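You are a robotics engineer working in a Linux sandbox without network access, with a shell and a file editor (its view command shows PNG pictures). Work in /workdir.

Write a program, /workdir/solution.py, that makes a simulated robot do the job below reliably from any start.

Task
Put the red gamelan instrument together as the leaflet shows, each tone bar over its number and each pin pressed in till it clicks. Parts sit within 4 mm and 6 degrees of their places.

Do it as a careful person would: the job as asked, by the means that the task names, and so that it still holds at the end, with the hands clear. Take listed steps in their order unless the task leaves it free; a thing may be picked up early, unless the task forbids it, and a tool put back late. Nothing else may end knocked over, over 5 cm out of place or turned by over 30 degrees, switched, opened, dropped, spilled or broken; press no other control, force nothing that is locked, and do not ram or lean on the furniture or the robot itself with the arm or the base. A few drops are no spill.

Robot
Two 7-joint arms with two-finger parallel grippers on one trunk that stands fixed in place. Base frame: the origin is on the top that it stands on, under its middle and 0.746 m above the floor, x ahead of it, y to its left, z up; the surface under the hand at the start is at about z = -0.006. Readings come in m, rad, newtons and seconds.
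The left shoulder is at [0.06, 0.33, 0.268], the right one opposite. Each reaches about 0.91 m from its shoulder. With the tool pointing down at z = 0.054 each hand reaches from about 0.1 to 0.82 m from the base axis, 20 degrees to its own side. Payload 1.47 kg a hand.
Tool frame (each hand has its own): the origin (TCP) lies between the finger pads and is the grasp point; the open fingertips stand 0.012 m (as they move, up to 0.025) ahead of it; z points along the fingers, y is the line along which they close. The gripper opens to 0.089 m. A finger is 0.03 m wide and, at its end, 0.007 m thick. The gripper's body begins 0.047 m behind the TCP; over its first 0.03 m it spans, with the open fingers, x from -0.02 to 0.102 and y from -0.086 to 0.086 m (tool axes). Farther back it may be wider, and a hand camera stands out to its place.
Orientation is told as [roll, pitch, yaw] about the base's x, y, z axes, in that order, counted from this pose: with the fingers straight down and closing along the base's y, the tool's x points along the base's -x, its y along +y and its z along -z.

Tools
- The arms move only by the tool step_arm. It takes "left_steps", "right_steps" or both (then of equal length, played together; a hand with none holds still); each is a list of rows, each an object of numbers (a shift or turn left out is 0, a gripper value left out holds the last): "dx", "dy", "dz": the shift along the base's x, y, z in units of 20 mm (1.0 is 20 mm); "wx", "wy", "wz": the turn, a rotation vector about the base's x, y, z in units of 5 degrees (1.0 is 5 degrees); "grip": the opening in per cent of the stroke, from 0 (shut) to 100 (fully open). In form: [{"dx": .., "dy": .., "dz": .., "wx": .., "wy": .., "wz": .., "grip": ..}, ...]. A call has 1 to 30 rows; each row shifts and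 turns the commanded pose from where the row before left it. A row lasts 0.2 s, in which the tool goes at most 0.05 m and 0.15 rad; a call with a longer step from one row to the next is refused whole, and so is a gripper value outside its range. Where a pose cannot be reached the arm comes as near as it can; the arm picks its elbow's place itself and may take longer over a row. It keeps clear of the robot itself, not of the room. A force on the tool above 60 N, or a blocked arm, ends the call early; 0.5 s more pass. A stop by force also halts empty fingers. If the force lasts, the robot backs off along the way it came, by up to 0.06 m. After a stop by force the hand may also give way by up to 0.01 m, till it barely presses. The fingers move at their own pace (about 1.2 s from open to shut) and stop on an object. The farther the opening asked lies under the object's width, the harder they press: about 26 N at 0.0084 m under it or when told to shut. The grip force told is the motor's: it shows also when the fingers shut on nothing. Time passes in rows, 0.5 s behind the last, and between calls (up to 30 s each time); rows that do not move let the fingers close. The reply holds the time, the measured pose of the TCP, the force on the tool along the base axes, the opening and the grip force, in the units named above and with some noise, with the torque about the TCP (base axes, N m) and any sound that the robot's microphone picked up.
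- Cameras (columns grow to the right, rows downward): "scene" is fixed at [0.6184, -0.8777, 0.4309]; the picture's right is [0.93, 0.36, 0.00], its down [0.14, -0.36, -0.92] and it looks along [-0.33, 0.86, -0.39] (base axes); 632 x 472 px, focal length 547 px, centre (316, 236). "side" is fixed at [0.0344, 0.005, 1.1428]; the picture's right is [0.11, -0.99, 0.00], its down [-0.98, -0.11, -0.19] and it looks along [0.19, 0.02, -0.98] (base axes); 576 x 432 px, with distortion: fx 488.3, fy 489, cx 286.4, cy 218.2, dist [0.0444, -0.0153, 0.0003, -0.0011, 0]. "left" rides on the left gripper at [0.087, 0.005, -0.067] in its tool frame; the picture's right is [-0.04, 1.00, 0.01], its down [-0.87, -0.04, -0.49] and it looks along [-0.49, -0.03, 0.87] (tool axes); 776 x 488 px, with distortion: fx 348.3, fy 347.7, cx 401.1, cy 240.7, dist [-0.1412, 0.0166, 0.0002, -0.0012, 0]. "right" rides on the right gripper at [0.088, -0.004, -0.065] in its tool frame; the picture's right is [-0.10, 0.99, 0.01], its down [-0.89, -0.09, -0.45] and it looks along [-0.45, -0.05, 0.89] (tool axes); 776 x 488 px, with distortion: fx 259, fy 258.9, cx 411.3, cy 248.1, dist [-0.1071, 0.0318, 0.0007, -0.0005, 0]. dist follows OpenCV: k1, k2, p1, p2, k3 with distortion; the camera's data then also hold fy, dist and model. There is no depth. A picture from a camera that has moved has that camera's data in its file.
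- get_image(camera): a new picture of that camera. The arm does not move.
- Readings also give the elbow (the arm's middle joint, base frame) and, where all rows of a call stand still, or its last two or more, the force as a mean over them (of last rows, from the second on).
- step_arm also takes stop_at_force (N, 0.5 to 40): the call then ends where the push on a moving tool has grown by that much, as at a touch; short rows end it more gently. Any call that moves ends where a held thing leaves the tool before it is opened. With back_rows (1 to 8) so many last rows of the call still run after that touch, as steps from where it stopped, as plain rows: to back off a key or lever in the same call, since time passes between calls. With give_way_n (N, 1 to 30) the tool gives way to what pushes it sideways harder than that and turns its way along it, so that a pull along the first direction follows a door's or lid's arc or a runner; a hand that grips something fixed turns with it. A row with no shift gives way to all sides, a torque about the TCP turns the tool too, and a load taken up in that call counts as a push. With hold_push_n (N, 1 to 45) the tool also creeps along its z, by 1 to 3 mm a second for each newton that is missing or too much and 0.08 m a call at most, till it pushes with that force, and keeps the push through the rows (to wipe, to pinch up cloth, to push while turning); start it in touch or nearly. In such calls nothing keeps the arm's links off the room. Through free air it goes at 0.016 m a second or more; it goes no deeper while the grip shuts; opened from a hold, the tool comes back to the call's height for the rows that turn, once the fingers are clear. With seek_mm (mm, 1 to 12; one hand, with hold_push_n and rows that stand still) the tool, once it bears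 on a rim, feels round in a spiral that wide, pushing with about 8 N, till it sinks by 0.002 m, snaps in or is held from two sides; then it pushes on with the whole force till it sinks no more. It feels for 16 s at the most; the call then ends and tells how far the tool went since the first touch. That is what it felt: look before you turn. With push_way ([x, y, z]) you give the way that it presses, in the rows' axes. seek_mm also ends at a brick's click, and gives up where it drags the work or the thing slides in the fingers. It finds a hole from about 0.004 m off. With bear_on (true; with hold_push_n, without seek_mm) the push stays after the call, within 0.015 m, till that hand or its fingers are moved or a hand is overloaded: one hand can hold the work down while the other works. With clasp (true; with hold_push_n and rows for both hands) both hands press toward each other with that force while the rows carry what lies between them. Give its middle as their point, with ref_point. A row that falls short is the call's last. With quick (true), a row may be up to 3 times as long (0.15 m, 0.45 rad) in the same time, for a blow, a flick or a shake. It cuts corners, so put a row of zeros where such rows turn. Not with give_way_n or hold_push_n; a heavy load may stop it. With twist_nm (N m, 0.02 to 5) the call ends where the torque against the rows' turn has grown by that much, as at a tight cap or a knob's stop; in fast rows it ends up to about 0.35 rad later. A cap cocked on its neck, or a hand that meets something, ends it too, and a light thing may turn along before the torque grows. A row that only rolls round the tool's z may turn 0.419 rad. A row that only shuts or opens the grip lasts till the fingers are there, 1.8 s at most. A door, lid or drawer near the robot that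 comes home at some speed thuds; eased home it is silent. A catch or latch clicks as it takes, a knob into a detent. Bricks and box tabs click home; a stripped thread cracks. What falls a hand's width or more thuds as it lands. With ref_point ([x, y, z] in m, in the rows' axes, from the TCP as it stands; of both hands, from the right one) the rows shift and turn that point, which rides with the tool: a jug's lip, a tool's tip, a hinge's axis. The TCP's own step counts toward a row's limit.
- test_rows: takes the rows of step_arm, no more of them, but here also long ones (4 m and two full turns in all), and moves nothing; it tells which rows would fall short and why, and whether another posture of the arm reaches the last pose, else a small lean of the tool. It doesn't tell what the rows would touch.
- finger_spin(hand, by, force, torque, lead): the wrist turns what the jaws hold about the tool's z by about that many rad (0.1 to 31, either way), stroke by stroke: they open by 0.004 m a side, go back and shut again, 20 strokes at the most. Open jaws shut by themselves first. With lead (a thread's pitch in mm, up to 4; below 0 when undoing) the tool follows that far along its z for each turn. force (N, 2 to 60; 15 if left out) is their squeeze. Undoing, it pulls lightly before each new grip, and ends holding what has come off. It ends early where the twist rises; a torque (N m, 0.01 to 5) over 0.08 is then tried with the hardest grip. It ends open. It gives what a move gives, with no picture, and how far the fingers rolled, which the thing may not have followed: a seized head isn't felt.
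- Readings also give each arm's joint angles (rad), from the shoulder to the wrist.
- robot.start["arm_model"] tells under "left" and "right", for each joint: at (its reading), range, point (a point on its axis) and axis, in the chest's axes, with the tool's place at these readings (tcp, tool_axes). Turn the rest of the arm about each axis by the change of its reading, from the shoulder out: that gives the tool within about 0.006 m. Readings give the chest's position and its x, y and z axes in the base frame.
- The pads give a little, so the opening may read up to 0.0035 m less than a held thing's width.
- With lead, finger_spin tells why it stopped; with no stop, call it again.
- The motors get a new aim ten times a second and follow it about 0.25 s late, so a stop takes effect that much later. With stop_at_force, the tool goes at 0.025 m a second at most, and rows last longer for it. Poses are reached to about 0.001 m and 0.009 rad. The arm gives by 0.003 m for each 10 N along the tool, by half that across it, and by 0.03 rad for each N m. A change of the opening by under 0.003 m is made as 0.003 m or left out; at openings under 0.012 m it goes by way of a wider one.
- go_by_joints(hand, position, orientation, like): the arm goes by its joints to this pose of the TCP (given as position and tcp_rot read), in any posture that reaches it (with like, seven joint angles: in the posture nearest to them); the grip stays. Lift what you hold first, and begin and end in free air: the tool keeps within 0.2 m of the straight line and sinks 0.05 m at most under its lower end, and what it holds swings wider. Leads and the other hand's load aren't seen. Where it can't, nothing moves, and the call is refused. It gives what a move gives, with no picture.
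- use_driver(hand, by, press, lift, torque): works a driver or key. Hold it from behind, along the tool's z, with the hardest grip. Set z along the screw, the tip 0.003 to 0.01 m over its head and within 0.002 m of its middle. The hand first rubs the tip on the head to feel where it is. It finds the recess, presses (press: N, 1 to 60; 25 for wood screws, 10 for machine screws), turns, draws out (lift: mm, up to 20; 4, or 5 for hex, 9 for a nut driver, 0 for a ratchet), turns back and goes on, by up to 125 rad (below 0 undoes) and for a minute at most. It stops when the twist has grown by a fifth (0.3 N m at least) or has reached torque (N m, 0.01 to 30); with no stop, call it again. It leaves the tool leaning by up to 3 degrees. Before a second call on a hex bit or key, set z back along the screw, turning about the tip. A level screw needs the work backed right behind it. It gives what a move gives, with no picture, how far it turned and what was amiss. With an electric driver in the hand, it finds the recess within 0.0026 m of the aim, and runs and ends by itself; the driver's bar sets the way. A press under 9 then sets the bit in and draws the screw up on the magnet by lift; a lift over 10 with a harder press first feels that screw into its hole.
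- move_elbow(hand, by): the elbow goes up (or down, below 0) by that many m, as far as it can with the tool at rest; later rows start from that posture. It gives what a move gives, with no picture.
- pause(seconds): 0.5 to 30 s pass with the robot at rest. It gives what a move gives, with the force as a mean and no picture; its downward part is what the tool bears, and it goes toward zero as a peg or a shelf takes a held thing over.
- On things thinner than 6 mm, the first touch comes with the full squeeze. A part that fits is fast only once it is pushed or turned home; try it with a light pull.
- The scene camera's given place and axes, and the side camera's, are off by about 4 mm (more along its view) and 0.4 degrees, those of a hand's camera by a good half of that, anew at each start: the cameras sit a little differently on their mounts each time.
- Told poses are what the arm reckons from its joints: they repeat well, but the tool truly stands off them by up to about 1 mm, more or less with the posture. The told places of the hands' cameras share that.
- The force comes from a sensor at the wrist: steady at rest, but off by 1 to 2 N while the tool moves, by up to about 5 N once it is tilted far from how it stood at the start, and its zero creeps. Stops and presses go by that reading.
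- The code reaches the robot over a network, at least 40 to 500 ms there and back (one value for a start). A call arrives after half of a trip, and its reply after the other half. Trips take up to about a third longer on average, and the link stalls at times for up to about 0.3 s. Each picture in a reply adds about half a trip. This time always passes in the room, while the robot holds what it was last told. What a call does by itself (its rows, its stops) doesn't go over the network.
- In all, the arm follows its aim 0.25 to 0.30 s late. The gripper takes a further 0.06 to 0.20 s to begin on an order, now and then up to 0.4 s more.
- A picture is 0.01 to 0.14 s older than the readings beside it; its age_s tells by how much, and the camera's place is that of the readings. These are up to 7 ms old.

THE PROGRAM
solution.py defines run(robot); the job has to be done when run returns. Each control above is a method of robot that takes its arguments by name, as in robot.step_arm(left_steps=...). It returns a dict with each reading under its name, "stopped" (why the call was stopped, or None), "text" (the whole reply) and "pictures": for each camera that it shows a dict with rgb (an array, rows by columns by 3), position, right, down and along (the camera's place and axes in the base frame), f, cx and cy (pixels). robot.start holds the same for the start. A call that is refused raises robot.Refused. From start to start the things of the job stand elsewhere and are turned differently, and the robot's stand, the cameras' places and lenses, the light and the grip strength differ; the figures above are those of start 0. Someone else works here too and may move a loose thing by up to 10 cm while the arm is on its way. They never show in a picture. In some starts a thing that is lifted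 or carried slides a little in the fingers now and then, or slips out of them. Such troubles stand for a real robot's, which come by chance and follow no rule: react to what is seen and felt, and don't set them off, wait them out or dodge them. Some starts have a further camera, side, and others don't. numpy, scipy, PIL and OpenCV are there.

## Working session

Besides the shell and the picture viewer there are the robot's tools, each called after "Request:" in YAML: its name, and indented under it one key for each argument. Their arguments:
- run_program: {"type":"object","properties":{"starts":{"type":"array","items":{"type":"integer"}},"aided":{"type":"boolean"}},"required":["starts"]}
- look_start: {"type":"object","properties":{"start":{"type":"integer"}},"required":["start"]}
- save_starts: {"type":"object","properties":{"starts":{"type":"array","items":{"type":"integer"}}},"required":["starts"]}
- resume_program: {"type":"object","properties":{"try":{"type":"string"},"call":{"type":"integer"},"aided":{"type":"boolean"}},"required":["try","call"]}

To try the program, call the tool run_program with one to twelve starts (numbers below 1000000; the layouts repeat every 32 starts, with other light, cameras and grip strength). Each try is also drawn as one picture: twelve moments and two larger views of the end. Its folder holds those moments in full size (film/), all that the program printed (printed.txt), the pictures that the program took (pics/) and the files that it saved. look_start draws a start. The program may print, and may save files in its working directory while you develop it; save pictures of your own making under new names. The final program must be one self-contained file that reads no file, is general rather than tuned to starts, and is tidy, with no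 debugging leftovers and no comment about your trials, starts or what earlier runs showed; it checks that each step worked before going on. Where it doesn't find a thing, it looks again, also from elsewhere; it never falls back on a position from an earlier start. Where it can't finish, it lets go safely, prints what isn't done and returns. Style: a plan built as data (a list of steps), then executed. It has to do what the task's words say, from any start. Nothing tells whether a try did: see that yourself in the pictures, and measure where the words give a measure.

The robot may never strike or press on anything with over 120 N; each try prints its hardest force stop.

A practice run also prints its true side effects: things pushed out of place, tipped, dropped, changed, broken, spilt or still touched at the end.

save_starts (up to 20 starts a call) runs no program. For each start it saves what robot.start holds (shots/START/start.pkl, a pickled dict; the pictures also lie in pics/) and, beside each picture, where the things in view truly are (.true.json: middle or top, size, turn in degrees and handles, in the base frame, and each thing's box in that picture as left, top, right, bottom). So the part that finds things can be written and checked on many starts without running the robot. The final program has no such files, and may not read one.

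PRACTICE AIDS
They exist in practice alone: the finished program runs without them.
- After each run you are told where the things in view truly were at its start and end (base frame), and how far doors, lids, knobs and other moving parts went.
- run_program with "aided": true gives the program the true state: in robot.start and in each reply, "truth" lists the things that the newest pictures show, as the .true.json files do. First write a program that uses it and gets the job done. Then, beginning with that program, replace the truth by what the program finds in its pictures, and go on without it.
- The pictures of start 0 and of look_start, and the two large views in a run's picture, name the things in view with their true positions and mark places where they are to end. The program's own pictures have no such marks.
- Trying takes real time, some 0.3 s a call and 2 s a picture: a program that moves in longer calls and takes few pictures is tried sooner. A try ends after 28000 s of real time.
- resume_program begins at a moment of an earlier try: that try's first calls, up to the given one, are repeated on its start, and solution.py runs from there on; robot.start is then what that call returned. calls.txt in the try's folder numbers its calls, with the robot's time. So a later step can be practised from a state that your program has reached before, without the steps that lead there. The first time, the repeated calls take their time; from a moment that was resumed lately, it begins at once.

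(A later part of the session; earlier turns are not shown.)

```bash
cd /workdir && grep -n '!! carry_out\|REFUSED\|thud\|stopped' runs/034_start1{41,29,47}/log.txt | cut -c1-260 | head -70
```

```text
runs/034_start141/log.txt:152:[150 282s]    . r st [ 0.  0. 30.] stop_at_f=40 p [ 263.8 -554.8   62.5] F [ 0.3 -0.1 -0.4] w 6.8 stopped: stopped in row 6 (right hand): the held thing left the tool; the commanded pose is now the measured one
runs/034_start141/log.txt:154:[150 282s] !! carry_out e33 the tone bar 5 slipped
runs/034_start141/log.txt:258:[240 449s] !! carry_out e58 the pin slipped
runs/034_start141/log.txt:259:[241 450s]    . r st [  0.    0.  126.4] p [ 505.6 -269.9   49.4] F [-0.1  0.3 -0.9] w 0.0 stopped: stopped in row 1 (right hand): the held thing left the tool; the commanded pose is now the measured one
runs/034_start141/log.txt:402:[374 702s]    . r st [0 0 0] p [ 215.7 -485.6  560. ] F [-0.2  1.1 -0.5] w 26.6 stopped: stopped in row 1 (left hand): the held thing left the tool; the commanded pose is now the measured one heard: thud
runs/034_start141/log.txt:404:[374 702s] !! carry_out e78 the pin slipped
runs/034_start141/log.txt:422:[390 741s] !! carry_out e84 the fingers did not get hold of the pin
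runs/034_start141/log.txt:669:[624 1206s]    . l st [  -0.1    0.  -141.3] stop_at_f=6.0 p [180.4  -0.9  50.2] F [-0.3  0.1  2.1] w 0.0 stopped: stopped in row 27 (left hand): the held thing left the tool; the commanded pose is now the measured one
runs/034_start141/log.txt:671:[624 1206s] !! carry_out e120 the pin slipped
runs/034_start141/log.txt:709:[661 1280s] REFUSED go_by_joints left [0.7, 0.01, 0.08, 2.31, 1.21, 0.6, 2.74] [1.26, 0.82, 0.0, 0.92, -0.0, 1.41, 1.18] it found no way there; nothing moved
runs/034_start141/log.txt:766:[732 1399s] REFUSED go_by_joints right [-0.23, 0.22, 0.05, 1.82, 0.07, 1.46, -2.78] [1.32, 0.34, 0.0, 1.55, 0.42, 1.87, -1.76] it found no way there; nothing moved
runs/034_start141/log.txt:860:[880 1648s] !! carry_out e133 the fingers cannot get at the pin
runs/034_start141/log.txt:996:[1090 2039s] !! carry_out e147 the fingers did not get hold of the pin
runs/034_start141/log.txt:1126:[1294 2392s] !! carry_out e163 the pin is no longer where it was
runs/034_start141/log.txt:1238:[1472 2703s] !! carry_out e179 the fingers cannot get at the pin
runs/034_start129/log.txt:96:[102 226s]    . r st [ 0.  0. 30.] stop_at_f=40 p [ 332.6 -246.9   66.8] F [0.2 0.2 0. ] w 24.4 stopped: stopped in row 6 (right hand): the held thing left the tool; the commanded pose is now the measured one
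runs/034_start129/log.txt:98:[102 226s] !! carry_out e19 the tone bar 3 slipped
runs/034_start129/log.txt:364:[337 685s] !! carry_out e70 the pin is no longer where it was
runs/034_start129/log.txt:588:[544 1094s]    . r st [  0.    0.  120.2] p [ 422.7 -105.6  168.6] F [0.3 0.3 0.5] w 0.0 stopped: stopped in row 5 (right hand): the held thing left the tool; the commanded pose is now the measured one heard: thud
runs/034_start129/log.txt:590:[544 1094s] !! carry_out e100 the pin slipped
runs/034_start129/log.txt:632:[586 1190s]    . r go  p [141.  -73.3 176.9] F [0.7 0.2 0.7] w 0.0 stopped: stopped (right hand): the held thing left the tool; the commanded pose is now the measured one heard: thud
runs/034_start129/log.txt:634:[586 1190s] !! carry_out e104 the pin slipped
runs/034_start129/log.txt:655:[607 1238s]    . r go  p [291.6 -43.3 171.4] F [ 5.2 -3.7  0.3] w 21.1 stopped: stopped (right hand): the held thing left the tool; the commanded pose is now the measured one heard: thud
runs/034_start129/log.txt:657:[607 1238s] !! carry_out e115 the pin slipped
runs/034_start129/log.txt:754:[752 1521s] !! carry_out e122 the fingers cannot get at the pin
runs/034_start129/log.txt:810:[836 1681s] REFUSED go_by_joints right [1.44, -0.95, -0.0, 2.68, 0.28, 1.29, -2.41] [1.34, 0.31, 0.0, 1.65, 0.39, 1.73, -1.86] it found no way there; nothing moved
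runs/034_start129/log.txt:925:[1007 2026s] !! carry_out e141 the pin is no longer where it was
runs/034_start129/log.txt:956:[1058 2105s] REFUSED go_by_joints right [0.13, 0.1, 0.06, 1.99, 0.24, 1.3, -2.57] [-0.79, -0.5, 0.0, 1.48, -0.0, 2.17, -2.0] it found no way there; nothing moved
runs/034_start129/log.txt:1023:[1158 2317s] !! carry_out e168 the fingers cannot get at the pin
runs/034_start129/log.txt:1178:[1398 2791s] !! carry_out e183 the fingers cannot get at the pin
runs/034_start147/log.txt:222:[209 407s] !! carry_out e47 the tone bar 7 cannot be fitted as it is held
runs/034_start147/log.txt:249:[232 459s] !! carry_out e53 the tone bar 7 cannot be fitted as it is held
runs/034_start147/log.txt:326:[301 606s] !! carry_out e66 the pin is no longer where it was
runs/034_start147/log.txt:389:[358 715s] !! carry_out e81 the fingers did not get hold of the pin
runs/034_start147/log.txt:632:[586 1152s]    . r st [-1.3  0.5 -3. ] p [ 231.  -289.8   94.5] F [ 0.3 -0.7  1.7] w 0.0 stopped: stopped in row 3 (right hand): the force on the tool passed its limit at 60 N (the readings are from after the stop); the commanded 
```

```bash
cd /workdir && sed -n 575,660p runs/034_start129/log.txt | cut -c1-200; sed -n 615,640p runs/034_start147/log.txt | cut -c1-200
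```

```text
[530 1066s] >> carry_out e100 press in the pin of tone bar 7
[531 1069s]    . r go  p [367.9 -14.4 173.7] F [0.6 0.5 0.1] w 0.0
[533 1071s]    . r st [ 10.8 -60.3   6.5] p [377.9 -75.  180.4] F [0.4 0.1 0.4] w 0.0
[535 1073s]    . r st [-13.4 -72.    8.6] p [ 364.7 -146.7  189. ] F [0.5 0.2 0.2] w 0.0
[536 1073s] take_stock e101 pin 0.07 -> <pin [419.5 -95.1   1.1] 0.85> (2.5s)
[536 1073s] choose e102 <pin [419.5 -95.1   1.1] 0.85> -> Way(1.5 right use 1 c 0.0 w 5 o 17) (1.5s)
[536 1073s] >> pick_up e103 <pin [419.5 -95.1   1.1] 0.85> Way(1.5 right use 1 c 0.0 w 5 o 17)
[537 1079s]    . r go  p [ 422.7 -104.7  170.7] F [0.6 0.2 0.4] w 0.0
[538 1080s]    . r st [0 0 0] p [ 422.7 -104.6  170.3] F [0.5 0.2 0.4] w 16.8
[539 1086s]    . r st [   0.3   -0.2 -100.6] stop_at_f=6.0 p [ 423.2 -104.5   69.6] F [0.6 0.  0.5] w 16.8
[541 1089s]    . r st [ -0.   -0.9 -49.9] stop_at_f=4.0 p [ 423.  -105.3   19.9] F [0.5 0.  1.6] w 16.8
[542 1090s]    . r st [0 0 0] p [ 423.  -105.4   19.8] F [0.5 0.2 0.5] w 4.3
[543 1092s]    . r st [ 0.  0. 30.] stop_at_f=40 p [ 422.6 -105.4   50.1] F [0.5 0.2 0.3] w 4.3
[544 1094s]    . r st [  0.    0.  120.2] p [ 422.7 -105.6  168.6] F [0.3 0.3 0.5] w 0.0 stopped: stopped in row 5 (right hand): the held thing left the tool; the commanded pose is now the measured on
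[544 1094s] !! pick_up e103 the pin slipped
[544 1094s] !! carry_out e100 the pin slipped
[544 1094s] >> carry_out e104 press in the pin of tone bar 7
[545 1096s]    . r go  p [357.5  -3.3 184.5] F [0.  0.7 0.1] w 0.0
[547 1099s]    . r st [ 28.4 -79.5  12.6] p [385.2 -82.6 196.5] F [0.4 0.  0. ] w 0.0
[549 1101s]    . r st [-25.8 -65.4   4.6] p [ 360.4 -148.5  201.4] F [0.5 0.2 0.3] w 0.0
[550 1101s] take_stock e105 pin 0.07 -> <pin [385.3 -31.9  31.6] 0.35> (1.7s)
[550 1101s] take_stock e106 pin 0.2 -> <pin [ 430.5 -235.    -0.7] 0.66> <pin [386.3  78.4  26.5] 0.42> <pin [384.4  49.1  15.6] 0.42> <pin [381.9 -23.9  15.5] 0.41> <pin [383.4  23.8  15.5] 0.40> (4.
[551 1110s]    . r go  p [ 391.9 -127.5  163. ] F [0.4 0.4 0.3] w 0.0
[553 1112s]    . r st [ 13.6 -64.7  16.1] p [ 405.7 -192.4  179.6] F [0.6 0.6 0.3] w 0.0
[555 1114s]    . r st [-21.8 -72.4  18.1] p [ 383.  -264.6  197.1] F [0.5 0.2 0.4] w 0.0
[556 1114s] take_stock e107 pin 0.07 -> <pin [ 429.8 -233.9   -0.7] 0.69> (2.4s)
[556 1114s] choose e108 <pin [ 429.8 -233.9   -0.7] 0.69> -> Way(6.6 right use 2 c 0.8 w 14 o 26) (3.2s)
[556 1114s] >> pick_up e109 <pin [ 429.8 -233.9   -0.7] 0.69> Way(6.6 right use 2 c 0.8 w 14 o 26)
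[557 1123s]    . r go  p [ 455.4 -227.   170.7] F [0.5 0.1 0.4] w 0.0
[558 1124s]    . r st [0 0 0] p [ 455.3 -226.8  170.4] F [0.5 0.2 0.4] w 26.1
[559 1129s]    . r st [  -0.2   -0.2 -101.8] stop_at_f=6.0 p [ 455.  -226.7   69.7] F [0.6 0.2 0.5] w 26.1
[561 1133s]    . r st [  0.1  -0.3 -51.1] stop_at_f=4.0 p [ 455.  -226.8   19.6] F [0.7 0.3 0.7] w 26.1 TOUCH
[562 1135s]    . r st [0 0 0] p [ 454.9 -226.9   19.7] F [ 0.5 -0.1  0.9] w 13.9
[563 1137s]    . r st [ 0.  0. 30.] stop_at_f=40 p [ 455.  -226.9   49.7] F [0.5 0.3 0.2] w 13.9
[564 1139s]    . r st [  0.    0.  120.6] p [ 455.  -226.7  170.2] F [0.3 0.1 0.2] w 13.9
[564 1139s] >> set_down e110 right
[565 1141s]    . r go  p [ 159.4 -100.5  170.1] F [0.6 0.3 0.3] w 13.9
[566 1148s]    . r st [   0.6    0.5 -140.3] stop_at_f=6.0 p [ 159.9 -100.    30.8] F [0.3 0.3 0.2] w 13.9
[567 1150s]    . r st [  0.1   0.  -51. ] stop_at_f=3 p [160.1 -99.6  19.8] F [0.3 0.  0.3] w 13.9 TOUCH
[568 1152s]    . r st [0 0 0] p [160.2 -99.5  19.8] F [0.3 0.3 0.5] w 24.1
[569 1154s]    . r st [ 0.  0. 30.] stop_at_f=20 p [ 159.6 -100.    49.3] F [0.6 0.1 0.4] w 24.1
[570 1156s]    . r st [  0.   0. 121.] p [ 159.8 -100.3  170.9] F [0.5 0.4 0.4] w 24.1
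[571 1158s]    . l go  p [250.2 440.5 560.3] F [-0.1  0.5  0. ] w 13.9
[572 1162s]    . r go  p [164.6  15.4 161.3] F [0.7 0.3 0.5] w 24.1
[574 1164s]    . r st [-18.9 -72.   15.6] p [145.5 -56.7 176.8] F [0.4 0.2 0.6] w 24.1
[576 1166s]    . r st [ 18.8 -63.4  26. ] p [ 164.1 -119.8  202.3] F [0.4 0.2 0.3] w 24.1
[577 1166s] take_stock e111 pin 0.07 -> <pin [ 138.8 -115.1   -0.7] 0.87> (1.6s)
[577 1166s] choose e112 <pin [ 138.8 -115.1   -0.7] 0.87> -> Way(1.6 right use 1 c 0.0 w 5 o 17) (1.2s)
[577 1166s] >> pick_up e113 <pin [ 138.8 -115.1   -0.7] 0.87> Way(1.6 right use 1 c 0.0 w 5 o 17)
[578 1172s]    . r go  p [ 129.2 -121.4  170.6] F [0.4 0.3 0.2] w 24.1
[579 1173s]    . r st [0 0 0] p [ 129.2 -121.4  170.5] F [0.4 0.3 0.3] w 16.8
[580 1178s]    . r st [   0.4   -0.  -102.7] stop_at_f=6.0 p [ 129.8 -121.6   67.9] F [0.5 0.2 0.4] w 16.8
[582 1182s]    . r st [ -0.2   0.2 -50.1] stop_at_f=4.0 p [ 129.9 -120.5   19.7] F [0.4 0.2 0.9] w 16.8 TOUCH
[583 1184s]    . r st [0 0 0] p [ 129.3 -121.8   19.6] F [0.6 0.3 0.3] w 4.3
[584 1186s]    . r st [ 0.  0. 30.] stop_at_f=40 p [ 129.4 -121.6   50. ] F [0.3 0.2 0.1] w 4.3
[585 1188s]    . r st [  0.    0.  120.3] p [ 129.8 -122.2  169.3] F [0.4 0.4 0. ] w 4.3
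[585 1188s] >> hand_over e114 right
[586 1190s]    . r go  p [141.  -73.3 176.9] F [0.7 0.2 0.7] w 0.0 stopped: stopped (right hand): the held thing left the tool; the commanded pose is now the measured one heard: thud
[586 1190s] !! hand_over e114 the pin slipped
[586 1190s] !! carry_out e104 the pin slipped
[586 1190s] >> carry_out e115 press in the pin of tone bar 7
[587 1194s]    . r go  p [205.5 -19.6 197.8] F [0.5 0.2 0.3] w 0.0
[589 1196s]    . r st [-19.2 -59.2  -4.1] p [186.4 -79.2 194.3] F [0.6 0.2 0.3] w 0.0
[591 1198s]    . r st [ 26.1 -69.2 -12.6] p [ 211.8 -148.5  181. ] F [0.6 0.  0.3] w 0.0
[592 1198s] take_stock e116 pin 0.07 ->  (1.3s)
[592 1198s] take_stock e117 pin 0.2 -> <pin [224.5 -16.2  -0.7] 0.90> (2.8s)
[593 1206s]    . r go  p [289.8  24.1 183.5] F [0.6 0.1 0.2] w 0.0
[595 1210s]    . r st [-26.9 -58.4  -2. ] p [262.4 -33.3 182.3] F [0.6 0.2 0.2] w 0.0
[597 1212s]    . r st [ 18.2 -75.7  -9.3] p [ 280.3 -109.4  172.6] F [0.7 0.  0.2] w 0.0
[598 1212s] take_stock e118 pin 0.07 -> <pin [224.  -15.7  -0.7] 0.72> (1.8s)
[598 1212s] choose e119 <pin [224.  -15.7  -0.7] 0.72> -> Way(7.3 right use 2 c 1.6 w 48 o 60) (1.8s)
[598 1212s] >> pick_up e120 <pin [224.  -15.7  -0.7] 0.72> Way(7.3 right use 2 c 1.6 w 48 o 60)
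[599 1218s]    . r go  p [215.4 -15.5 170.7] F [0.6 0.2 0.2] w 0.0
[600 1220s]    . r st [0 0 0] p [215.3 -15.5 170.6] F [0.5 0.3 0.3] w 60.1
[601 1225s]    . r st [  -0.8    0.6 -104.1] stop_at_f=6.0 p [215.1 -15.6  65.4] F [0.5 0.2 0.3] w 60.1
[603 1229s]    . r st [ -0.6   0.7 -48.9] stop_at_f=4.0 p [214.1 -14.8  15.6] F [0.4 0.3 0.4] w 60.1
[604 1231s]    . r st [0 0 0] p [214.3 -14.3  17.8] F [ 1.4 -0.7  5.2] w 47.9
[605 1234s]    . r st [ 0.  0. 30.] stop_at_f=40 p [213.4 -13.7  46.3] F [0.5 0.2 0.2] w 47.5
[606 1235s]    . r st [  0.   0. 124.] p [213.9 -14.4 170.5] F [0.5 0.5 0.2] w 47.5
[606 1235s] >> set_down e121 right
[607 1238s]    . r go  p [291.6 -43.3 171.4] F [ 5.2 -3.7  0.3] w 21.1 stopped: stopped (right hand): the held thing left the tool; the commanded pose is now the measured one heard: thud
[607 1238s] !! set_down e121 the pin slipped
[607 1238s] !! carry_out e115 the pin slipped
[608 1239s]    . r st [0 0 0] p [286.5 -39.8 171.1] F [0.8 0.2 0.2] w 0.0
[608 1239s] >> carry_out e122 press in the pin of tone bar 7
[609 1241s]    . r go  p [330.6 -19.2 210.9] F [0.2 0.  0.1] w 0.0
[571 1130s]    . r st [ -0.2   0.  -61.1] stop_at_f=6.0 p [ 226.3 -287.5  131.9] F [ 0.1 -0.9 -0.3] w 13.7
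[572 1130s] trough_drift   -> [ 0.2 -0.2  0.   0.   0.  -0. ] (0.0s)
[572 1130s] seen_near   -> [ 0.6 -0.4 -0.1  0.  -0.   0.2] (0.0s)
[573 1133s]    . r st [ -0.5  -0.5 -13.1] stop_at_f=4.0 p [ 225.5 -288.1  118.6] F [-0.1 -1.  -0.1] w 13.7
[574 1134s]    . r st [  0.3   0.1 -12.8] stop_at_f=4.0 p [ 225.7 -288.3  105.9] F [ 0.1 -0.8 -0.2] w 13.7
[575 1135s]    . r st [ 0.5  1.  -1.1] stop_at_f=4.0 p [ 226.4 -286.8  105. ] F [ 0.  -0.9 -0.4] w 13.7
[576 1138s]    . r st [  0.    0.  -26.1] stop_at_f=8 p [ 226.6 -287.3   89. ] F [-0.1 -2.2  0.9] w 13.7 TOUCH
[577 1139s]    . r st [0 0 0] p [ 226.1 -286.4   89. ] F [ 0.  -1.  -0.1] w 23.8
[578 1141s]    . r st [ 8.8 -2.6 33.8] stop_at_f=20 p [ 235.8 -289.8  123.1] F [ 0.1 -0.5 -0.3] w 23.8
[578 1141s] >> press  right press in the pin of tone bar 5
[579 1142s]    . r st [0 0 0] p [ 235.3 -289.9  122.6] F [-0.2 -1.  -0.1] w 0.0
[580 1143s]    . r st [-3.6  1.  -3.5] stop_at_f=6.0 p [ 231.4 -289.   118.9] F [ 0.1 -0.8  0. ] w 0.0
[581 1147s]    . r st [  0.3   0.1 -31.8] stop_at_f=3 p [ 232.4 -288.9  100. ] F [ 0.  -1.2  1. ] w 0.0 TOUCH
[582 1148s]    . r st [-0.6 -0.3 -3. ] p [ 232.8 -289.3   99.7] F [ 1.  -0.9  5.9] w 0.0
[583 1149s]    . r st [-0.7  0.1 -3. ] p [ 234.  -289.    99.1] F [ 1.2 -1.4 10.9] w 0.0
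[584 1150s]    . r st [-1.7 -0.3 -3. ] p [ 234.2 -288.5   98.2] F [ 2.4 -1.8 15.8] w 0.0
[585 1151s]    . r st [-1.5 -0.9 -3. ] p [ 234.1 -289.7   97.7] F [ 2.8 -0.9 20.9] w 0.0
[586 1152s]    . r st [-1.3  0.5 -3. ] p [ 231.  -289.8   94.5] F [ 0.3 -0.7  1.7] w 0.0 stopped: stopped in row 3 (right hand): the force on the tool passed its limit at 60 N (the readings are from a
[587 1153s]    . r st [ 0.  0. 12.] p [ 230.8 -289.5  106.1] F [-0.1 -1.   0.1] w 0.0
[588 1154s]    . r st [ 0.   0.  59.6] p [ 230.5 -289.9  165.5] F [ 0.3 -1.2 -0.4] w 0.0
[588 1154s] >> carry_out e119 press in the pin of tone bar 6
[589 1157s]    . r go  p [ 345.  -104.6  203.3] F [ 0.4 -0.9  0.1] w 0.0
[591 1160s]    . r st [ 12.7 -82.9 -27.5] p [ 358.  -186.3  174.7] F [ 0.  -0.8  0. ] w 0.0
[593 1162s]    . r st [-23.  -67.4 -17.7] p [ 334.6 -253.1  157.5] F [-0.3 -0.5 -0.1] w 0.0
[594 1162s] take_stock e120 pin 0.07 -> <pin [ 370.5 -125.6   -2.3] 0.94> (1.5s)
[594 1162s] choose e121 <pin [ 370.5 -125.6   -2.3] 0.94> -> Way(7.1 right use 2 c 1.0 w 47 o 59) (4.2s)
```

```bash
cd /workdir && cat src/60_body.py; cat exp/pk.py; cat exp/why.py
```

```text
# --------------------------------------------------------------------------
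# Moving and looking
# --------------------------------------------------------------------------

NOWHERE, EMPTY = np.array([[FAR, FAR, FAR, 0]]), 0.0015
WIDE_BERTH, NARROW_BERTH = 0.125, 0.065


class Body:
    """The robot's controls. Moves through free air are checked against the room and the robot."""

    def __init__(self, robot, room):
        self.robot, self.room, self.now, self.heard = robot, room, robot.start, ""
        self.arms = {hand: Arm(hand, robot.start) for hand in HANDS}
        self.loads, self.berth, self.random = dict.fromkeys(HANDS), WIDE_BERTH, np.random.default_rng(0)
        self.mounts = {hand: inv(self.tool(hand)) @ self.look(hand).frame for hand in HANDS}

    def call(self, control, **arguments):
        widths = {hand: self.opening(hand) for hand, load in self.loads.items() if load}
        try:
            self.now = getattr(self.robot, control)(**arguments)
        except self.robot.Refused as refusal:
            raise NoWay(f"{control} was refused: {refusal}") from refusal
        self.heard += self.now.get("heard") or ""
        for hand, width in widths.items():
            if self.opening(hand) < max(0.7 * width, EMPTY) or f"({hand} hand): the held thing left" in (self.now["stopped"] or ""):
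                raise Slip(f"the {self.loads[hand].kind.name} slipped")

    def tool(self, hand):
        rot = Rotation.from_euler("xyz", self.now[f"{hand}_tcp_rot"]).as_matrix()
        return pose(rot @ TOOL_DOWN, self.now[f"{hand}_position"])

    def off_by(self, hand, goal):
        """How far the tool is from that pose; a turn counts by how far it moves the wrist."""
        return norm(twist_between(self.tool(hand), goal) * np.repeat([1, 0.1], 3))

    def joints(self, hand):
        return np.array(self.now[f"{hand}_joint angles"])

    def opening(self, hand):
        return np.clip(self.now[f"{hand}_gripper_width"], 0, STROKE)

    def force(self, hand):
        return np.array(self.now[f"{hand}_contact_force"])

    def bulk(self, hand, q=None):
        """Balls round the arm's links, the hand and its load."""
        q = self.joints(hand)[None] if q is None else q
        balls, load = hand_balls(self.opening(hand)), self.loads[hand]
        if load:
            balls = np.concatenate([balls, np.c_[load.corners, np.full(8, MM)]])
        return np.concatenate([self.arms[hand].link_balls(q), place_balls(self.arms[hand].chain(q)[0], balls)], 1)

    def gap(self, hand, q, low=False):
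        """How clear the postures are of all but the other arm; low leaves out the fingers and the clutter."""
        balls, other = self.bulk(hand, q), self.arms[OTHER[hand]]
        trunk = np.concatenate([MAST, other.column, [[*other.shoulder, self.berth]]])
        floating = balls[:, :13] if low else balls
        if low:
            balls = np.concatenate([balls[:, :13], balls[:, 19:27]], 1)
        own = np.minimum(ball_gap(balls[:, 12:], self.arms[hand].column), ball_gap(balls[:, 12:], balls[:, :5]))
        return np.min([self.room.gap(balls), (floating[..., 2] - floating[..., 3]).min(1) - self.room.ceiling,
                       ball_gap(balls, trunk), own - (0.008 if low else 0.015)], 0)

    def reach(self, hand, stages, low=False):
        """Postures for ways that pass through the stages' poses, and which ways are good."""
        q, good = self.arms[hand].solve(stages[0])
        good &= self.gap(hand, q) > 0.004
        postures = [q]
        for goals in stages[1:]:
            q = q.copy()
            if good.any():
                q[good], fine = self.arms[hand].solve(goals[good], q[good])
                good[good] = fine & (self.gap(hand, q[good], low) > 0.002) & (np.abs(q - postures[-1])[good].max(1) < 1.3)
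            postures.append(q)
        return np.stack(postures, 1), good

    def elbow_may_lag(self, hand, postures):
        """Whether the elbow keeps clear of the walls even if, as the tool glides, the first joint stays behind."""
        lagging = np.c_[postures[:, 0, 0], postures[:, -1, 1:]]
        return self.room.gap(self.arms[hand].link_balls(lagging)[:, :7]) > 0

    def effort(self, hand, postures):
        return np.abs(postures[:, 0] - self.joints(hand)).max(1) + 0.5 * np.abs(postures[:, :, 4]).max(1)

    def hover(self, tools, load=None):
        """The tool poses, raised till the hand and its load are over the clutter."""
        balls = place_balls(tools, hand_balls(STROKE))
        lowest = np.minimum((balls[..., 2] - balls[..., 3]).min(-1), tools[..., 2, 3] - 0.033)
        if load:
            lowest = np.minimum(lowest, carry(tools, load.corners)[..., 2].min(-1))
        return shifted(tools, np.maximum(self.room.ceiling + 0.016 - lowest, 0)[..., None] * EZ)

    def leg_is_free(self, hand, starts, ends, mind_other):
        """For each leg: whether the joints can go straight, as go_by_joints asks, no nearer to things than its ends."""
        q = np.linspace(starts, ends, 21, axis=1)
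        flat = q.reshape(-1, 7)
        gaps = self.gap(hand, flat)
        if mind_other:
            gaps = np.minimum(gaps, ball_gap(self.bulk(hand, flat), self.bulk(OTHER[hand])) - 0.05)
        gaps, way = gaps.reshape(q.shape[:2]), self.arms[hand].chain(flat)[0][:, :3, 3].reshape(len(q), -1, 3)
        return ((gaps.min(1) > np.minimum(gaps[:, [0, -1]].min(1) - 0.002, 0.002))
                & (way[..., 2].min(1) > way[:, [0, -1], 2].min(1) - 0.04)
                & (norm(way - np.linspace(way[:, 0], way[:, -1], 21, axis=1)).max(1) < 0.17))

    def route(self, hand, goal, mind_other, direct=True):
        """Postures that lead to the goal, directly or by way of up to two others."""
        start, arm = self.joints(hand), self.arms[hand]
        if direct and self.leg_is_free(hand, start[None], goal[None], mind_other)[0]:
            return [goal]
        for outreach, spread, count in itertools.product((0.14, -FAR), (0.15, 0.3, 0.5, 0.8), (1, 2)):
            vias = np.linspace(start, goal, count + 2)[1:-1] if count == 1 else np.array([start, goal])
            vias = vias + spread * (self.random.normal(size=(30, count, 7)) * [1, 1, 0, 1, 0.7, 0.7, 1] - [0, 1, 0, 0, 0, 0, 0])
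            vias = np.clip(vias, arm.range[:, 0] + 0.15, arm.range[:, 1] - 0.15)
            ways = np.concatenate([np.tile(start, (30, 1, 1)), vias, np.tile(goal, (30, 1, 1))], 1)
            flat = vias.reshape(-1, 7)
            clear = (self.gap(hand, flat) > 0.02) & (flat[:, 3] > 0.75) & (np.abs(flat[:, 5]) > 0.35) & (arm.outreach(flat) > outreach)
            if mind_other:
                clear &= ball_gap(self.bulk(hand, flat), self.bulk(OTHER[hand])) > 0.07
            ways = ways[clear.reshape(30, count).all(1)]
            for leg in range(count + 1):
                if len(ways):
                    ways = ways[self.leg_is_free(hand, ways[:, leg], ways[:, leg + 1], mind_other)]
            if len(ways):
                return list(ways[np.abs(np.diff(ways, axis=1)).max(2).sum(1).argmin(), 1:])
        raise NoWay(f"the {hand} arm finds no free way")

    def swing(self, hand, q):
        tool = self.arms[hand].chain(q[None])[0][0]
        self.call("go_by_joints", hand=hand, position=tool[:3, 3].tolist(), like=q.tolist(),
                  orientation=Rotation.from_matrix(tool[:3, :3] @ TOOL_DOWN).as_euler("xyz").tolist())
        if self.now["stopped"]:
            raise Setback(f"the {hand} arm was stopped: {self.now['stopped']}")

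    def follow(self, hand, route):
        """Goes from posture to posture; where the robot won't go by its joints, the tool glides along the same way."""
        for q in route:
            try:
                self.swing(hand, q)
            except NoWay:
                if q[5] < STRAIGHT_WRIST:
                    raise
                for tool in self.arms[hand].chain(np.linspace(self.joints(hand), q, 6)[1:])[0]:
                    self.move(hand, tool)
                    if self.off_by(hand, tool) > 0.01:
                        raise

    def park(self, hand, clear_of=NOWHERE, sight=NOWHERE):
        """Folds the arm away over its own foot, clear of these balls and, if it can, of the line of sight."""
        arm = self.arms[hand]
        radius, angle, z = combos((0.22, 0.3), np.arange(-60, 151, 15) * DEGREE, (0.36, 0.56))
        places = arm.shoulder * [1, 1, 0] + radius[:, None] * heading(angle * np.sign(arm.shoulder[1])) + z[:, None] * EZ
        q, _ = arm.solve(pose(TOOL_DOWN, places))
        q[:, 6] = np.clip(self.joints(hand)[6], -2, 2)
        gaps = np.minimum(ball_gap(self.bulk(hand, q), clear_of), ball_gap(self.bulk(hand, q), self.bulk(OTHER[hand])))
        costs = (np.abs(angle - 0.7) + 2 * radius - z - 20 * np.minimum(gaps, 0.1) + FAR * (self.gap(hand, q) < 0.02)
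                 - 8 * np.minimum(ball_gap(self.bulk(hand, q)[:, 8:], sight), 0.05))
        self.rise(hand)
        for goal in top_few(q[gaps > 0.015], -costs[gaps > 0.015], 8):
            with suppress(NoWay):
                return self.follow(hand, self.route(hand, goal, True))
        raise NoWay(f"the {hand} arm cannot get out of the way")

    def travel(self, hand, postures, sight=NOWHERE):
        """Goes to the first posture, with the other arm out of the way of all of them and of the line of sight."""
        self.rise(hand)
        for direct in (True, False, False):
            route = self.route(hand, postures[0], False, direct)
            stops = np.array([self.joints(hand), *route, *postures[1:]])
            balls = self.bulk(hand, np.linspace(stops[:-1], stops[1:], 12).reshape(-1, 7)).reshape(-1, 4)
            other = self.bulk(OTHER[hand])[0]
            if ball_gap(other, balls) < 0.075 or ball_gap(other[8:], sight) < 0:
                self.park(OTHER[hand], balls, sight)
            with suppress(NoWay):
                return self.follow(hand, route)
        raise NoWay(f"the {hand} arm does not get there")

    def step(self, hand, twist, speed, **options):
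        """Shifts and turns the tool's aim evenly; tells why it was stopped, if it was."""
        count = int(np.clip(np.ceil(max(norm(twist[:3]) / (0.2 * speed), norm(twist[3:]) / 0.11)), 1, 30))
        row = dict(zip(("dx", "dy", "dz", "wx", "wy", "wz"), (twist / np.repeat([0.02, 5 * DEGREE], 3) / count).tolist()))
        self.call("step_arm", **{f"{hand}_steps": [row] * count}, **options)
        return self.now["stopped"]

    def glide(self, hand, goal, speed=0.15, **options):
        return self.step(hand, twist_between(self.tool(hand), goal), speed, **options)

    def move(self, hand, goal, speed=0.15, **options):
        """A glide that has to get through."""
        if self.glide(hand, goal, speed, **options):
            raise Setback(f"the {hand} hand was stopped: {self.now['stopped']}")

    def rise(self, hand):
        tool = self.tool(hand)
        goal = self.hover(tool, self.loads[hand])
        if goal[2, 3] > tool[2, 3] + 0.008:
            self.move(hand, goal)

    def grip(self, hand, opening):
        if abs(self.opening(hand) - opening) > 0.001:
            self.call("step_arm", **{f"{hand}_steps": [{"grip": float(np.clip(100 * opening / STROKE, 0, 100))}]})
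        return self.opening(hand)

    def look(self, camera):
        """A new picture, with the robot, the trough and the leaflet marked as standing in its way."""
        solids, balls = list(self.room.screens), [MAST]
        for hand, arm in self.arms.items():
            solids += [Solid(carry(self.tool(hand), corners)) for corners in hand_boxes(self.opening(hand), 0.002)]
            bulk = self.bulk(hand)[0]
            balls += [arm.column, bulk[:13]] + [bulk[19:27]] * (hand != camera)
        view = View(camera, self.robot.get_image(camera=camera)["pictures"][camera], solids, np.concatenate(balls))
        if camera in self.room.camera_fixes:
            view.correct(*self.room.camera_fixes[camera])
        return view

    def sweep(self, hands, target, offsets, across=np.zeros(3)):
        """Pictures of the target from near these offsets from it, if it can be with that line across them."""
        dx, dy, dz, roll = combos((0, -0.05, 0.05, -0.11, 0.11), (0, -0.06, 0.06, -0.13, 0.13), (0, 0.06), around(12))
        aside, options = np.c_[dx, dy, dz], []
        for hand in hands:
            eyes = target + np.array(offsets)[:, None] + aside
            tools = pose(axes(target - eyes, heading(roll)) @ turn(EX, -0.17), eyes) @ inv(self.mounts[hand])
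            postures, good = self.reach(hand, tools)
            good &= self.elbow_may_lag(hand, postures)
            cramp = np.maximum(0.17 - np.min([self.arms[hand].outreach(q) for q in postures.swapaxes(0, 1)], 0), 0)
            costs = (self.effort(hand, postures) + 40 * norm(aside) + 60 * cramp + self.random.random(len(good)) * 0.4
                     + 10 * max(norm((target - self.arms[hand].shoulder)[:2]), 0.45) + 4 * np.abs(tools[0, :, :3, 0] @ across))
            options += [(costs[k], hand, postures[k], tools[:, k]) for k in top_few(np.flatnonzero(good), -costs[good], 2)]
        for _, hand, postures, tools in sorted(options, key=lambda option: option[0]):
            with suppress(NoWay):
                self.travel(hand, postures, np.linspace([*target, 0.12], [*(target + np.mean(offsets, 0)), 0.07], 5))
                views = [self.look(hand)]
                for tool in tools[1:]:
                    self.move(hand, tool)
                    views.append(self.look(hand))
                return views
        raise NoWay("no camera gets a view of the place")


# pk.py run:e ... : pick_up events: close view with planned fingers, pre-grasp picture, next picture
from dev import *
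ims=[]
for a in sys.argv[1:]:
    r,e=a.split(':') if ':' in a else (r,a); c=ev(r,e); job=c['job']; part,way,cl=c['args'][:3]; T=part.frame@way.grasp['tool']
    tr=[(np.array(t['centre'])*1e3,t['yaw']) for t in (c['truth'] or []) if norm(np.array(t['centre'])-part.centre)<0.02]
    print(a,show(part),'true',tr,'table',round(job.room.table_z*1e3,1),'sc',round(job.room.scale,3),'axis',part.frame[:3,1],'lean',np.degrees(lean(T)).round(),'tcp',T[:3,3]*1e3)
    P=carry(T,hand_points(np.array([way.opening]))[0]); P=P[P[:,2]<P[:,2].min()+0.008]
    for v in part.views[:3]:
        im=over(v,[part],4)
        for p in (v.project(P)+.5)*4: cv2.circle(im,tuple(p.astype(int)),1,(0,255,255),-1)
        im=crop(v,im,part.centre,max(0.05,1.3*part.kind.shape.radius),4,300); cv2.putText(im,a,(4,14),0,0.5,(0,255,255)); ims.append(im)
    while len(ims)%4!=3: ims.append(im*0)
    n=c['n']+1
    while not os.path.exists(f'/workdir/runs/{r}/d/v{n}.pkl'): n+=1
    v=raw_view(r,n,job); ims.append(crop(v,over(v,[part],4),part.centre,max(0.05,1.3*part.kind.shape.radius),4,300))
mont(ims,'v/a.png',4)
# why.py run:e(choose) ... : re-plan with current code; map of clutter with planned fingers
from dev import *
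ims=[]
def breakdown(job,part,way,cl):
    T=(part.frame@way.grasp['tool'])[None]; P=carry(T,hand_points(np.array([way.opening])))[0]; room=job.room
    d=lambda parts:min([min(KDTree(o.points).query(P)[0].min()-MM,np.subtract(*finger_clearance(carry(inv(T),o.points),np.array([way.opening])))[0]) for o in parts if o is not part]+[1])
    return f"seated {d(room.seated)*1e3:.1f} fix {min(s.distance(P).min() for s in room.fixtures)*1e3:.1f} foot {min(s.distance(P).min() for a in job.body.arms.values() for s in a.foot)*1e3:.1f} loose {d(job.stock.believed)*1e3:.1f} clut {cl.distance(P).min()*1e3:.1f} floor {(P[:,2].min()-room.table_z)*1e3:.1f} lean {np.degrees(lean(T))[0]:.0f} y {way.grasp['tool'][:3,1].round(2)} x {carry(inv(T[0]),part.frame[:3,3])[0]*1e3:.0f}"
for a in sys.argv[1:]:
    r,e=a.split(':') if ':' in a else (r,a); c=ev(r,e); job=c['job']; part,seat,cl=c['args'][:3]; room=job.room
    job.stock.loose=[o for o in job.stock.loose if o is part or not o.views or o.overlap([q for q in job.stock.loose if q.score>o.score])<0.42]
    if not os.environ.get('MISS'): job.planner.misses=[]; job.planner.rests=[]
    cl=Clutter(room,part,part.views); t=time.time(); way=job.planner.choose(part,seat,cl); print(a,show(part),'->',show(way),f'{time.time()-t:.1f}s')
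    for use in (FIT,PASS,SHIFT):
        for w in job.planner.pickups(part,use,cl)[:1]: print('    ',show(w),breakdown(job,part,w,cl))
    H=(cl.field<0).sum(2)*2.5; im=cv2.applyColorMap(np.clip(H*4,0,255).astype(np.uint8),cv2.COLORMAP_VIRIDIS); im=cv2.resize(im,None,fx=8,fy=8,interpolation=0)
    px=lambda P:(((P-cl.origin)[:,1::-1]/cl.CELL+.5)*8).astype(int)
    for p in px(part.points): cv2.circle(im,tuple(p),1,(255,0,255),-1)
    for o in job.stock.loose:
        if o is not part:
            for p in px(o.points): cv2.circle(im,tuple(p),1,(255,255,255) if o.score>o.kind.sure else (120,120,120),-1)
    for s in room.fixtures[1:5]+sum((x.foot for x in job.body.arms.values()),[]): cv2.polylines(im,[cv2.convexHull(px(s.corners))],True,(0,0,255),2)
    if way.hand:
        P=carry(part.frame@way.grasp['tool'],hand_points(np.array([way.opening]))[0]); P=P[P[:,2]<P[:,2].min()+0.015]
        for p in px(P): cv2.circle(im,tuple(p),2,(0,160,255),-1)
    for v in part.views[:2]:
        x=over(v,[part],4)
        if way.hand:
            for p in (v.project(P)+.5)*4: cv2.circle(x,tuple(p.astype(int)),1,(0,255,255),-1)
        x=crop(v,x,part.centre,0.075,4,330); cv2.putText(x,a,(4,14),0,0.5,(0,255,255)); ims.append(x)
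    ims.append(cv2.resize(im[::-1,::-1][144:-144,144:-144],(330,330),interpolation=cv2.INTER_AREA))
mont(ims,'v/a.png',3)
```

```bash
cd /workdir && ls runs | tr '\n' ' '; echo; for f in runs/0{2,3}*/log.txt; do grep -H '>> pick_up.*<pin.*use 2 c [0-9.]* w [34][0-9] ' $f | cut -c1-150; done
```

```text
015_start0 015_start12 015_start15 015_start30 016_start15 016_start22 016_start26 016_start30 017_start15 018_start0 018_start12 018_start14 018_start24 019_start12 020_start1 020_start3 020_start4 020_start5 022_start17 022_start24 022_start5 022_start7 023_start32 023_start37 023_start49 023_start56 024_start38 024_start40 024_start43 024_start44 024_start45 024_start57 024_start58 024_start59 025_start48 025_start52 025_start53 025_start55 026_start64 026_start65 026_start66 026_start67 026_start68 026_start69 026_start70 026_start71 026_start73 026_start74 026_start77 026_start91 027_start106 027_start78 027_start79 027_start81 027_start82 027_start83 027_start96 027_start99 028_start81 029_start81 030_start101 030_start115 030_start86 030_start88 030_start92 030_start93 030_start94 030_start95 031_start115 032_start115 033_start115 034_start129 034_start130 034_start134 034_start140 034_start141 034_start144 034_start147 034_start155 
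runs/020_start5/log.txt:[403 825s] >> pick_up e89 <pin [445.4 275.2   5. ] 0.83> Way(12.4 left use 2 c 1.5 w 49 o 61)
runs/020_start5/log.txt:[417 859s] >> pick_up e96 <pin [436.4 175.6   5. ] 0.90> Way(12.5 right use 2 c 1.3 w 49 o 61)
runs/020_start5/log.txt:[462 988s] >> pick_up e116 <pin [445.6 274.9   5. ] 0.80> Way(13.2 left use 2 c 1.9 w 49 o 61)
runs/020_start5/log.txt:[490 1080s] >> pick_up e131 <pin [439.2 225.6   5. ] 0.91> Way(14.0 right use 2 c 1.3 w 49 o 61)
runs/020_start5/log.txt:[508 1131s] >> pick_up e137 <pin [445.4 277.6   5. ] 0.84> Way(14.6 left use 2 c 1.0 w 49 o 61)
runs/020_start5/log.txt:[533 1205s] >> pick_up e151 <pin [436.5 175.6   5. ] 0.92> Way(14.9 left use 2 c 1.3 w 49 o 61)
runs/020_start5/log.txt:[547 1240s] >> pick_up e157 <pin [439.4 225.6   5. ] 0.90> Way(15.1 left use 2 c 1.3 w 49 o 61)
runs/022_start17/log.txt:[579 1064s] >> pick_up e123 <pin [ 435.9 -115.5   -2. ] 0.52> Way(17.4 left use 2 c 1.6 w 49 o 55)
runs/022_start5/log.txt:[401 826s] >> pick_up e89 <pin [436.6 176.2   5.2] 0.90> Way(13.8 left use 2 c 2.6 w 49 o 61)
runs/022_start5/log.txt:[556 1181s] >> pick_up e131 <pin [445.4 274.7   5.2] 0.85> Way(21.5 left use 2 c 1.8 w 49 o 61)
runs/022_start5/log.txt:[571 1217s] >> pick_up e136 <pin [439.6 224.9   5.2] 0.89> Way(17.1 left use 2 c 2.4 w 49 o 61)
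runs/022_start5/log.txt:[638 1391s] >> pick_up e161 <pin [439.1 224.    5.2] 0.92> Way(19.6 left use 2 c 2.6 w 49 o 61)
runs/022_start5/log.txt:[704 1538s] >> pick_up e171 <pin [446.7 274.1   5.2] 0.83> Way(9.6 left use 2 c 1.8 w 49 o 61)
runs/022_start7/log.txt:[360 647s] >> pick_up e79 <pin [522.2  66.6   2. ] 0.86> Way(6.3 right use 2 c 0.5 w 33 o 45)
runs/024_start40/log.txt:[443 794s] >> pick_up e86 <pin [457.5 124.1   4.7] 0.91> Way(8.2 right use 2 c 1.3 w 47 o 59)
runs/024_start40/log.txt:[519 938s] >> pick_up e96 <pin [522.3 110.6   4.7] 0.66> Way(11.3 right use 2 c 1.8 w 47 o 53)
runs/024_start40/log.txt:[632 1155s] >> pick_up e115 <pin [450.  -51.    4.7] 0.92> Way(7.0 left use 2 c 1.0 w 47 o 59)
runs/024_start43/log.txt:[429 757s] >> pick_up e88 <pin [504.5 288.4   1.1] 0.63> Way(8.8 left use 2 c 1.6 w 49 o 61)
runs/024_start43/log.txt:[492 872s] >> pick_up e99 <pin [504.5 288.2   1.1] 0.63> Way(9.2 left use 2 c 2.0 w 48 o 60)
runs/024_start43/log.txt:[577 1038s] >> pick_up e112 <pin [453.   72.8   1.1] 0.92> Way(6.9 left use 2 c 0.8 w 30 o 42)
runs/024_start44/log.txt:[498 1088s] >> pick_up e98 <pin [396.2 162.8   6.4] 0.93> Way(8.2 left use 2 c 1.6 w 47 o 59)
runs/024_start44/log.txt:[564 1244s] >> pick_up e108 <pin [396.6  50.3   6.4] 0.91> Way(7.3 left use 2 c 1.0 w 47 o 59)
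runs/024_start45/log.txt:[529 937s] >> pick_up e98 <pin [ 416.9 -134.6    0.3] 0.93> Way(8.8 right use 2 c 1.0 w 49 o 61)
runs/024_start58/log.txt:[450 872s] >> pick_up e88 <pin [453.5 230.6   2.1] 0.90> Way(6.3 left use 2 c 0.5 w 32 o 44)
runs/025_start53/log.txt:[556 1074s] >> pick_up e102 <pin [411.1 -62.8   0.4] 0.87> Way(7.7 right use 2 c 1.6 w 49 o 61)
runs/025_start55/log.txt:[303 551s] >> pick_up e71 <pin [515.7  88.4   1. ] 0.93> Way(6.3 right use 2 c 0.5 w 32 o 44)
runs/025_start55/log.txt:[570 1030s] >> pick_up e106 <pin [464.7  11.8   1. ] 0.84> Way(7.7 right use 2 c 1.0 w 46 o 58)
runs/026_start66/log.txt:[505 975s] >> pick_up e99 <pin [415.  -77.    1.3] 0.93> Way(6.6 right use 2 c 0.5 w 35 o 47)
runs/026_start69/log.txt:[548 1239s] >> pick_up e111 <pin [438.9 223.7   5.7] 0.91> Way(7.0 left use 2 c 1.3 w 49 o 61)
runs/026_start77/log.txt:[353 681s] >> pick_up e77 <pin [130.9  -7.5   0.2] 0.87> Way(9.2 right use 2 c 0.4 w 34 o 46)
runs/026_start77/log.txt:[618 1234s] >> pick_up e118 <pin [ 414.4 -133.1    0.2] 0.93> Way(8.6 left use 2 c 1.8 w 49 o 61)
runs/027_start78/log.txt:[258 551s] >> pick_up e64 <pin [ 190.2 -375.2    3.9] 0.86> Way(8.1 right use 2 c 1.6 w 47 o 59)
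runs/027_start79/log.txt:[450 1060s] >> pick_up e87 <pin [427.2 168.    1.4] 0.81> Way(11.0 right use 2 c 1.6 w 49 o 61)
runs/027_start81/log.txt:[511 970s] >> pick_up e97 <pin [ 436.4 -115.3   -1.3] 0.61> Way(7.7 right use 2 c 1.3 w 38 o 50)
runs/027_start83/log.txt:[488 1005s] >> pick_up e99 <pin [ 447.9 -185.3   -1. ] 0.91> Way(7.8 left use 2 c 1.3 w 47 o 59)
runs/027_start83/log.txt:[594 1226s] >> pick_up e115 <pin [ 370.7 -126.1   -1. ] 0.91> Way(7.0 right use 2 c 1.0 w 47 o 59)
runs/030_start115/log.txt:[479 966s] >> pick_up e94 <pin [ 447.6 -186.    -2.2] 0.83> Way(7.8 left use 2 c 1.3 w 47 o 59)
runs/030_start115/log.txt:[545 1106s] >> pick_up e104 <pin [ 370.5 -125.2   -2.2] 0.94> Way(6.9 right use 2 c 1.0 w 47 o 59)
runs/030_start115/log.txt:[612 1249s] >> pick_up e114 <pin [ 371.9 -237.    -2.2] 0.89> Way(7.6 left use 2 c 1.8 w 47 o 59)
runs/030_start86/log.txt:[567 1232s] >> pick_up e102 <pin [384.8  66.2   4.9] 0.91> Way(7.6 right use 2 c 1.3 w 48 o 60)
runs/030_start94/log.txt:[555 1140s] >> pick_up e108 <pin [ 457.  -138.7    0.7] 0.90> Way(7.5 left use 2 c 1.0 w 48 o 60)
runs/034_start129/log.txt:[598 1212s] >> pick_up e120 <pin [224.  -15.7  -0.7] 0.72> Way(7.3 right use 2 c 1.6 w 48 o 60)
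runs/034_start130/log.txt:[433 816s] >> pick_up e89 <pin [415.1 -74.7   1. ] 0.94> Way(6.6 right use 2 c 0.5 w 35 o 47)
runs/034_start140/log.txt:[543 1025s] >> pick_up e104 <pin [396.  162.8   5.6] 0.92> Way(8.1 right use 2 c 1.6 w 47 o 59)
runs/034_start140/log.txt:[609 1162s] >> pick_up e114 <pin [396.5  50.2   5.6] 0.91> Way(7.2 left use 2 c 1.0 w 47 o 59)
runs/034_start141/log.txt:[248 456s] >> pick_up e65 <pin [ 500.6 -211.9    1.2] 0.68> Way(10.1 right use 2 c 1.8 w 49 o 55)
runs/034_start141/log.txt:[381 712s] >> pick_up e87 <pin [ 416.9 -135.4    1.2] 0.87> Way(9.0 left use 2 c 1.0 w 49 o 61)
runs/034_start141/log.txt:[417 796s] >> pick_up e95 <pin [ 441.8 -119.7    1.2] 0.83> Way(7.2 left use 2 c 0.7 w 37 o 49)
runs/034_start147/log.txt:[530 1035s] >> pick_up e112 <pin [ 447.4 -184.9   -2.3] 0.91> Way(7.8 left use 2 c 1.3 w 47 o 59)
runs/034_start147/log.txt:[594 1162s] >> pick_up e122 <pin [ 370.5 -125.6   -2.3] 0.94> Way(7.1 right use 2 c 1.0 w 47 o 59)
runs/034_start147/log.txt:[658 1292s] >> pick_up e132 <pin [ 370.9 -238.7   -2.3] 0.92> Way(7.5 left use 2 c 1.3 w 47 o 59)
runs/034_start155/log.txt:[405 796s] >> pick_up e84 <pin [ 446.2 -120.3   -1.6] 0.92> Way(7.2 left use 2 c 1.3 w 48 o 60)
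runs/034_start155/log.txt:[420 834s] >> pick_up e88 <pin [ 526.2 -262.5   -1.6] 0.93> Way(7.0 right use 2 c 0.5 w 33 o 45)
```

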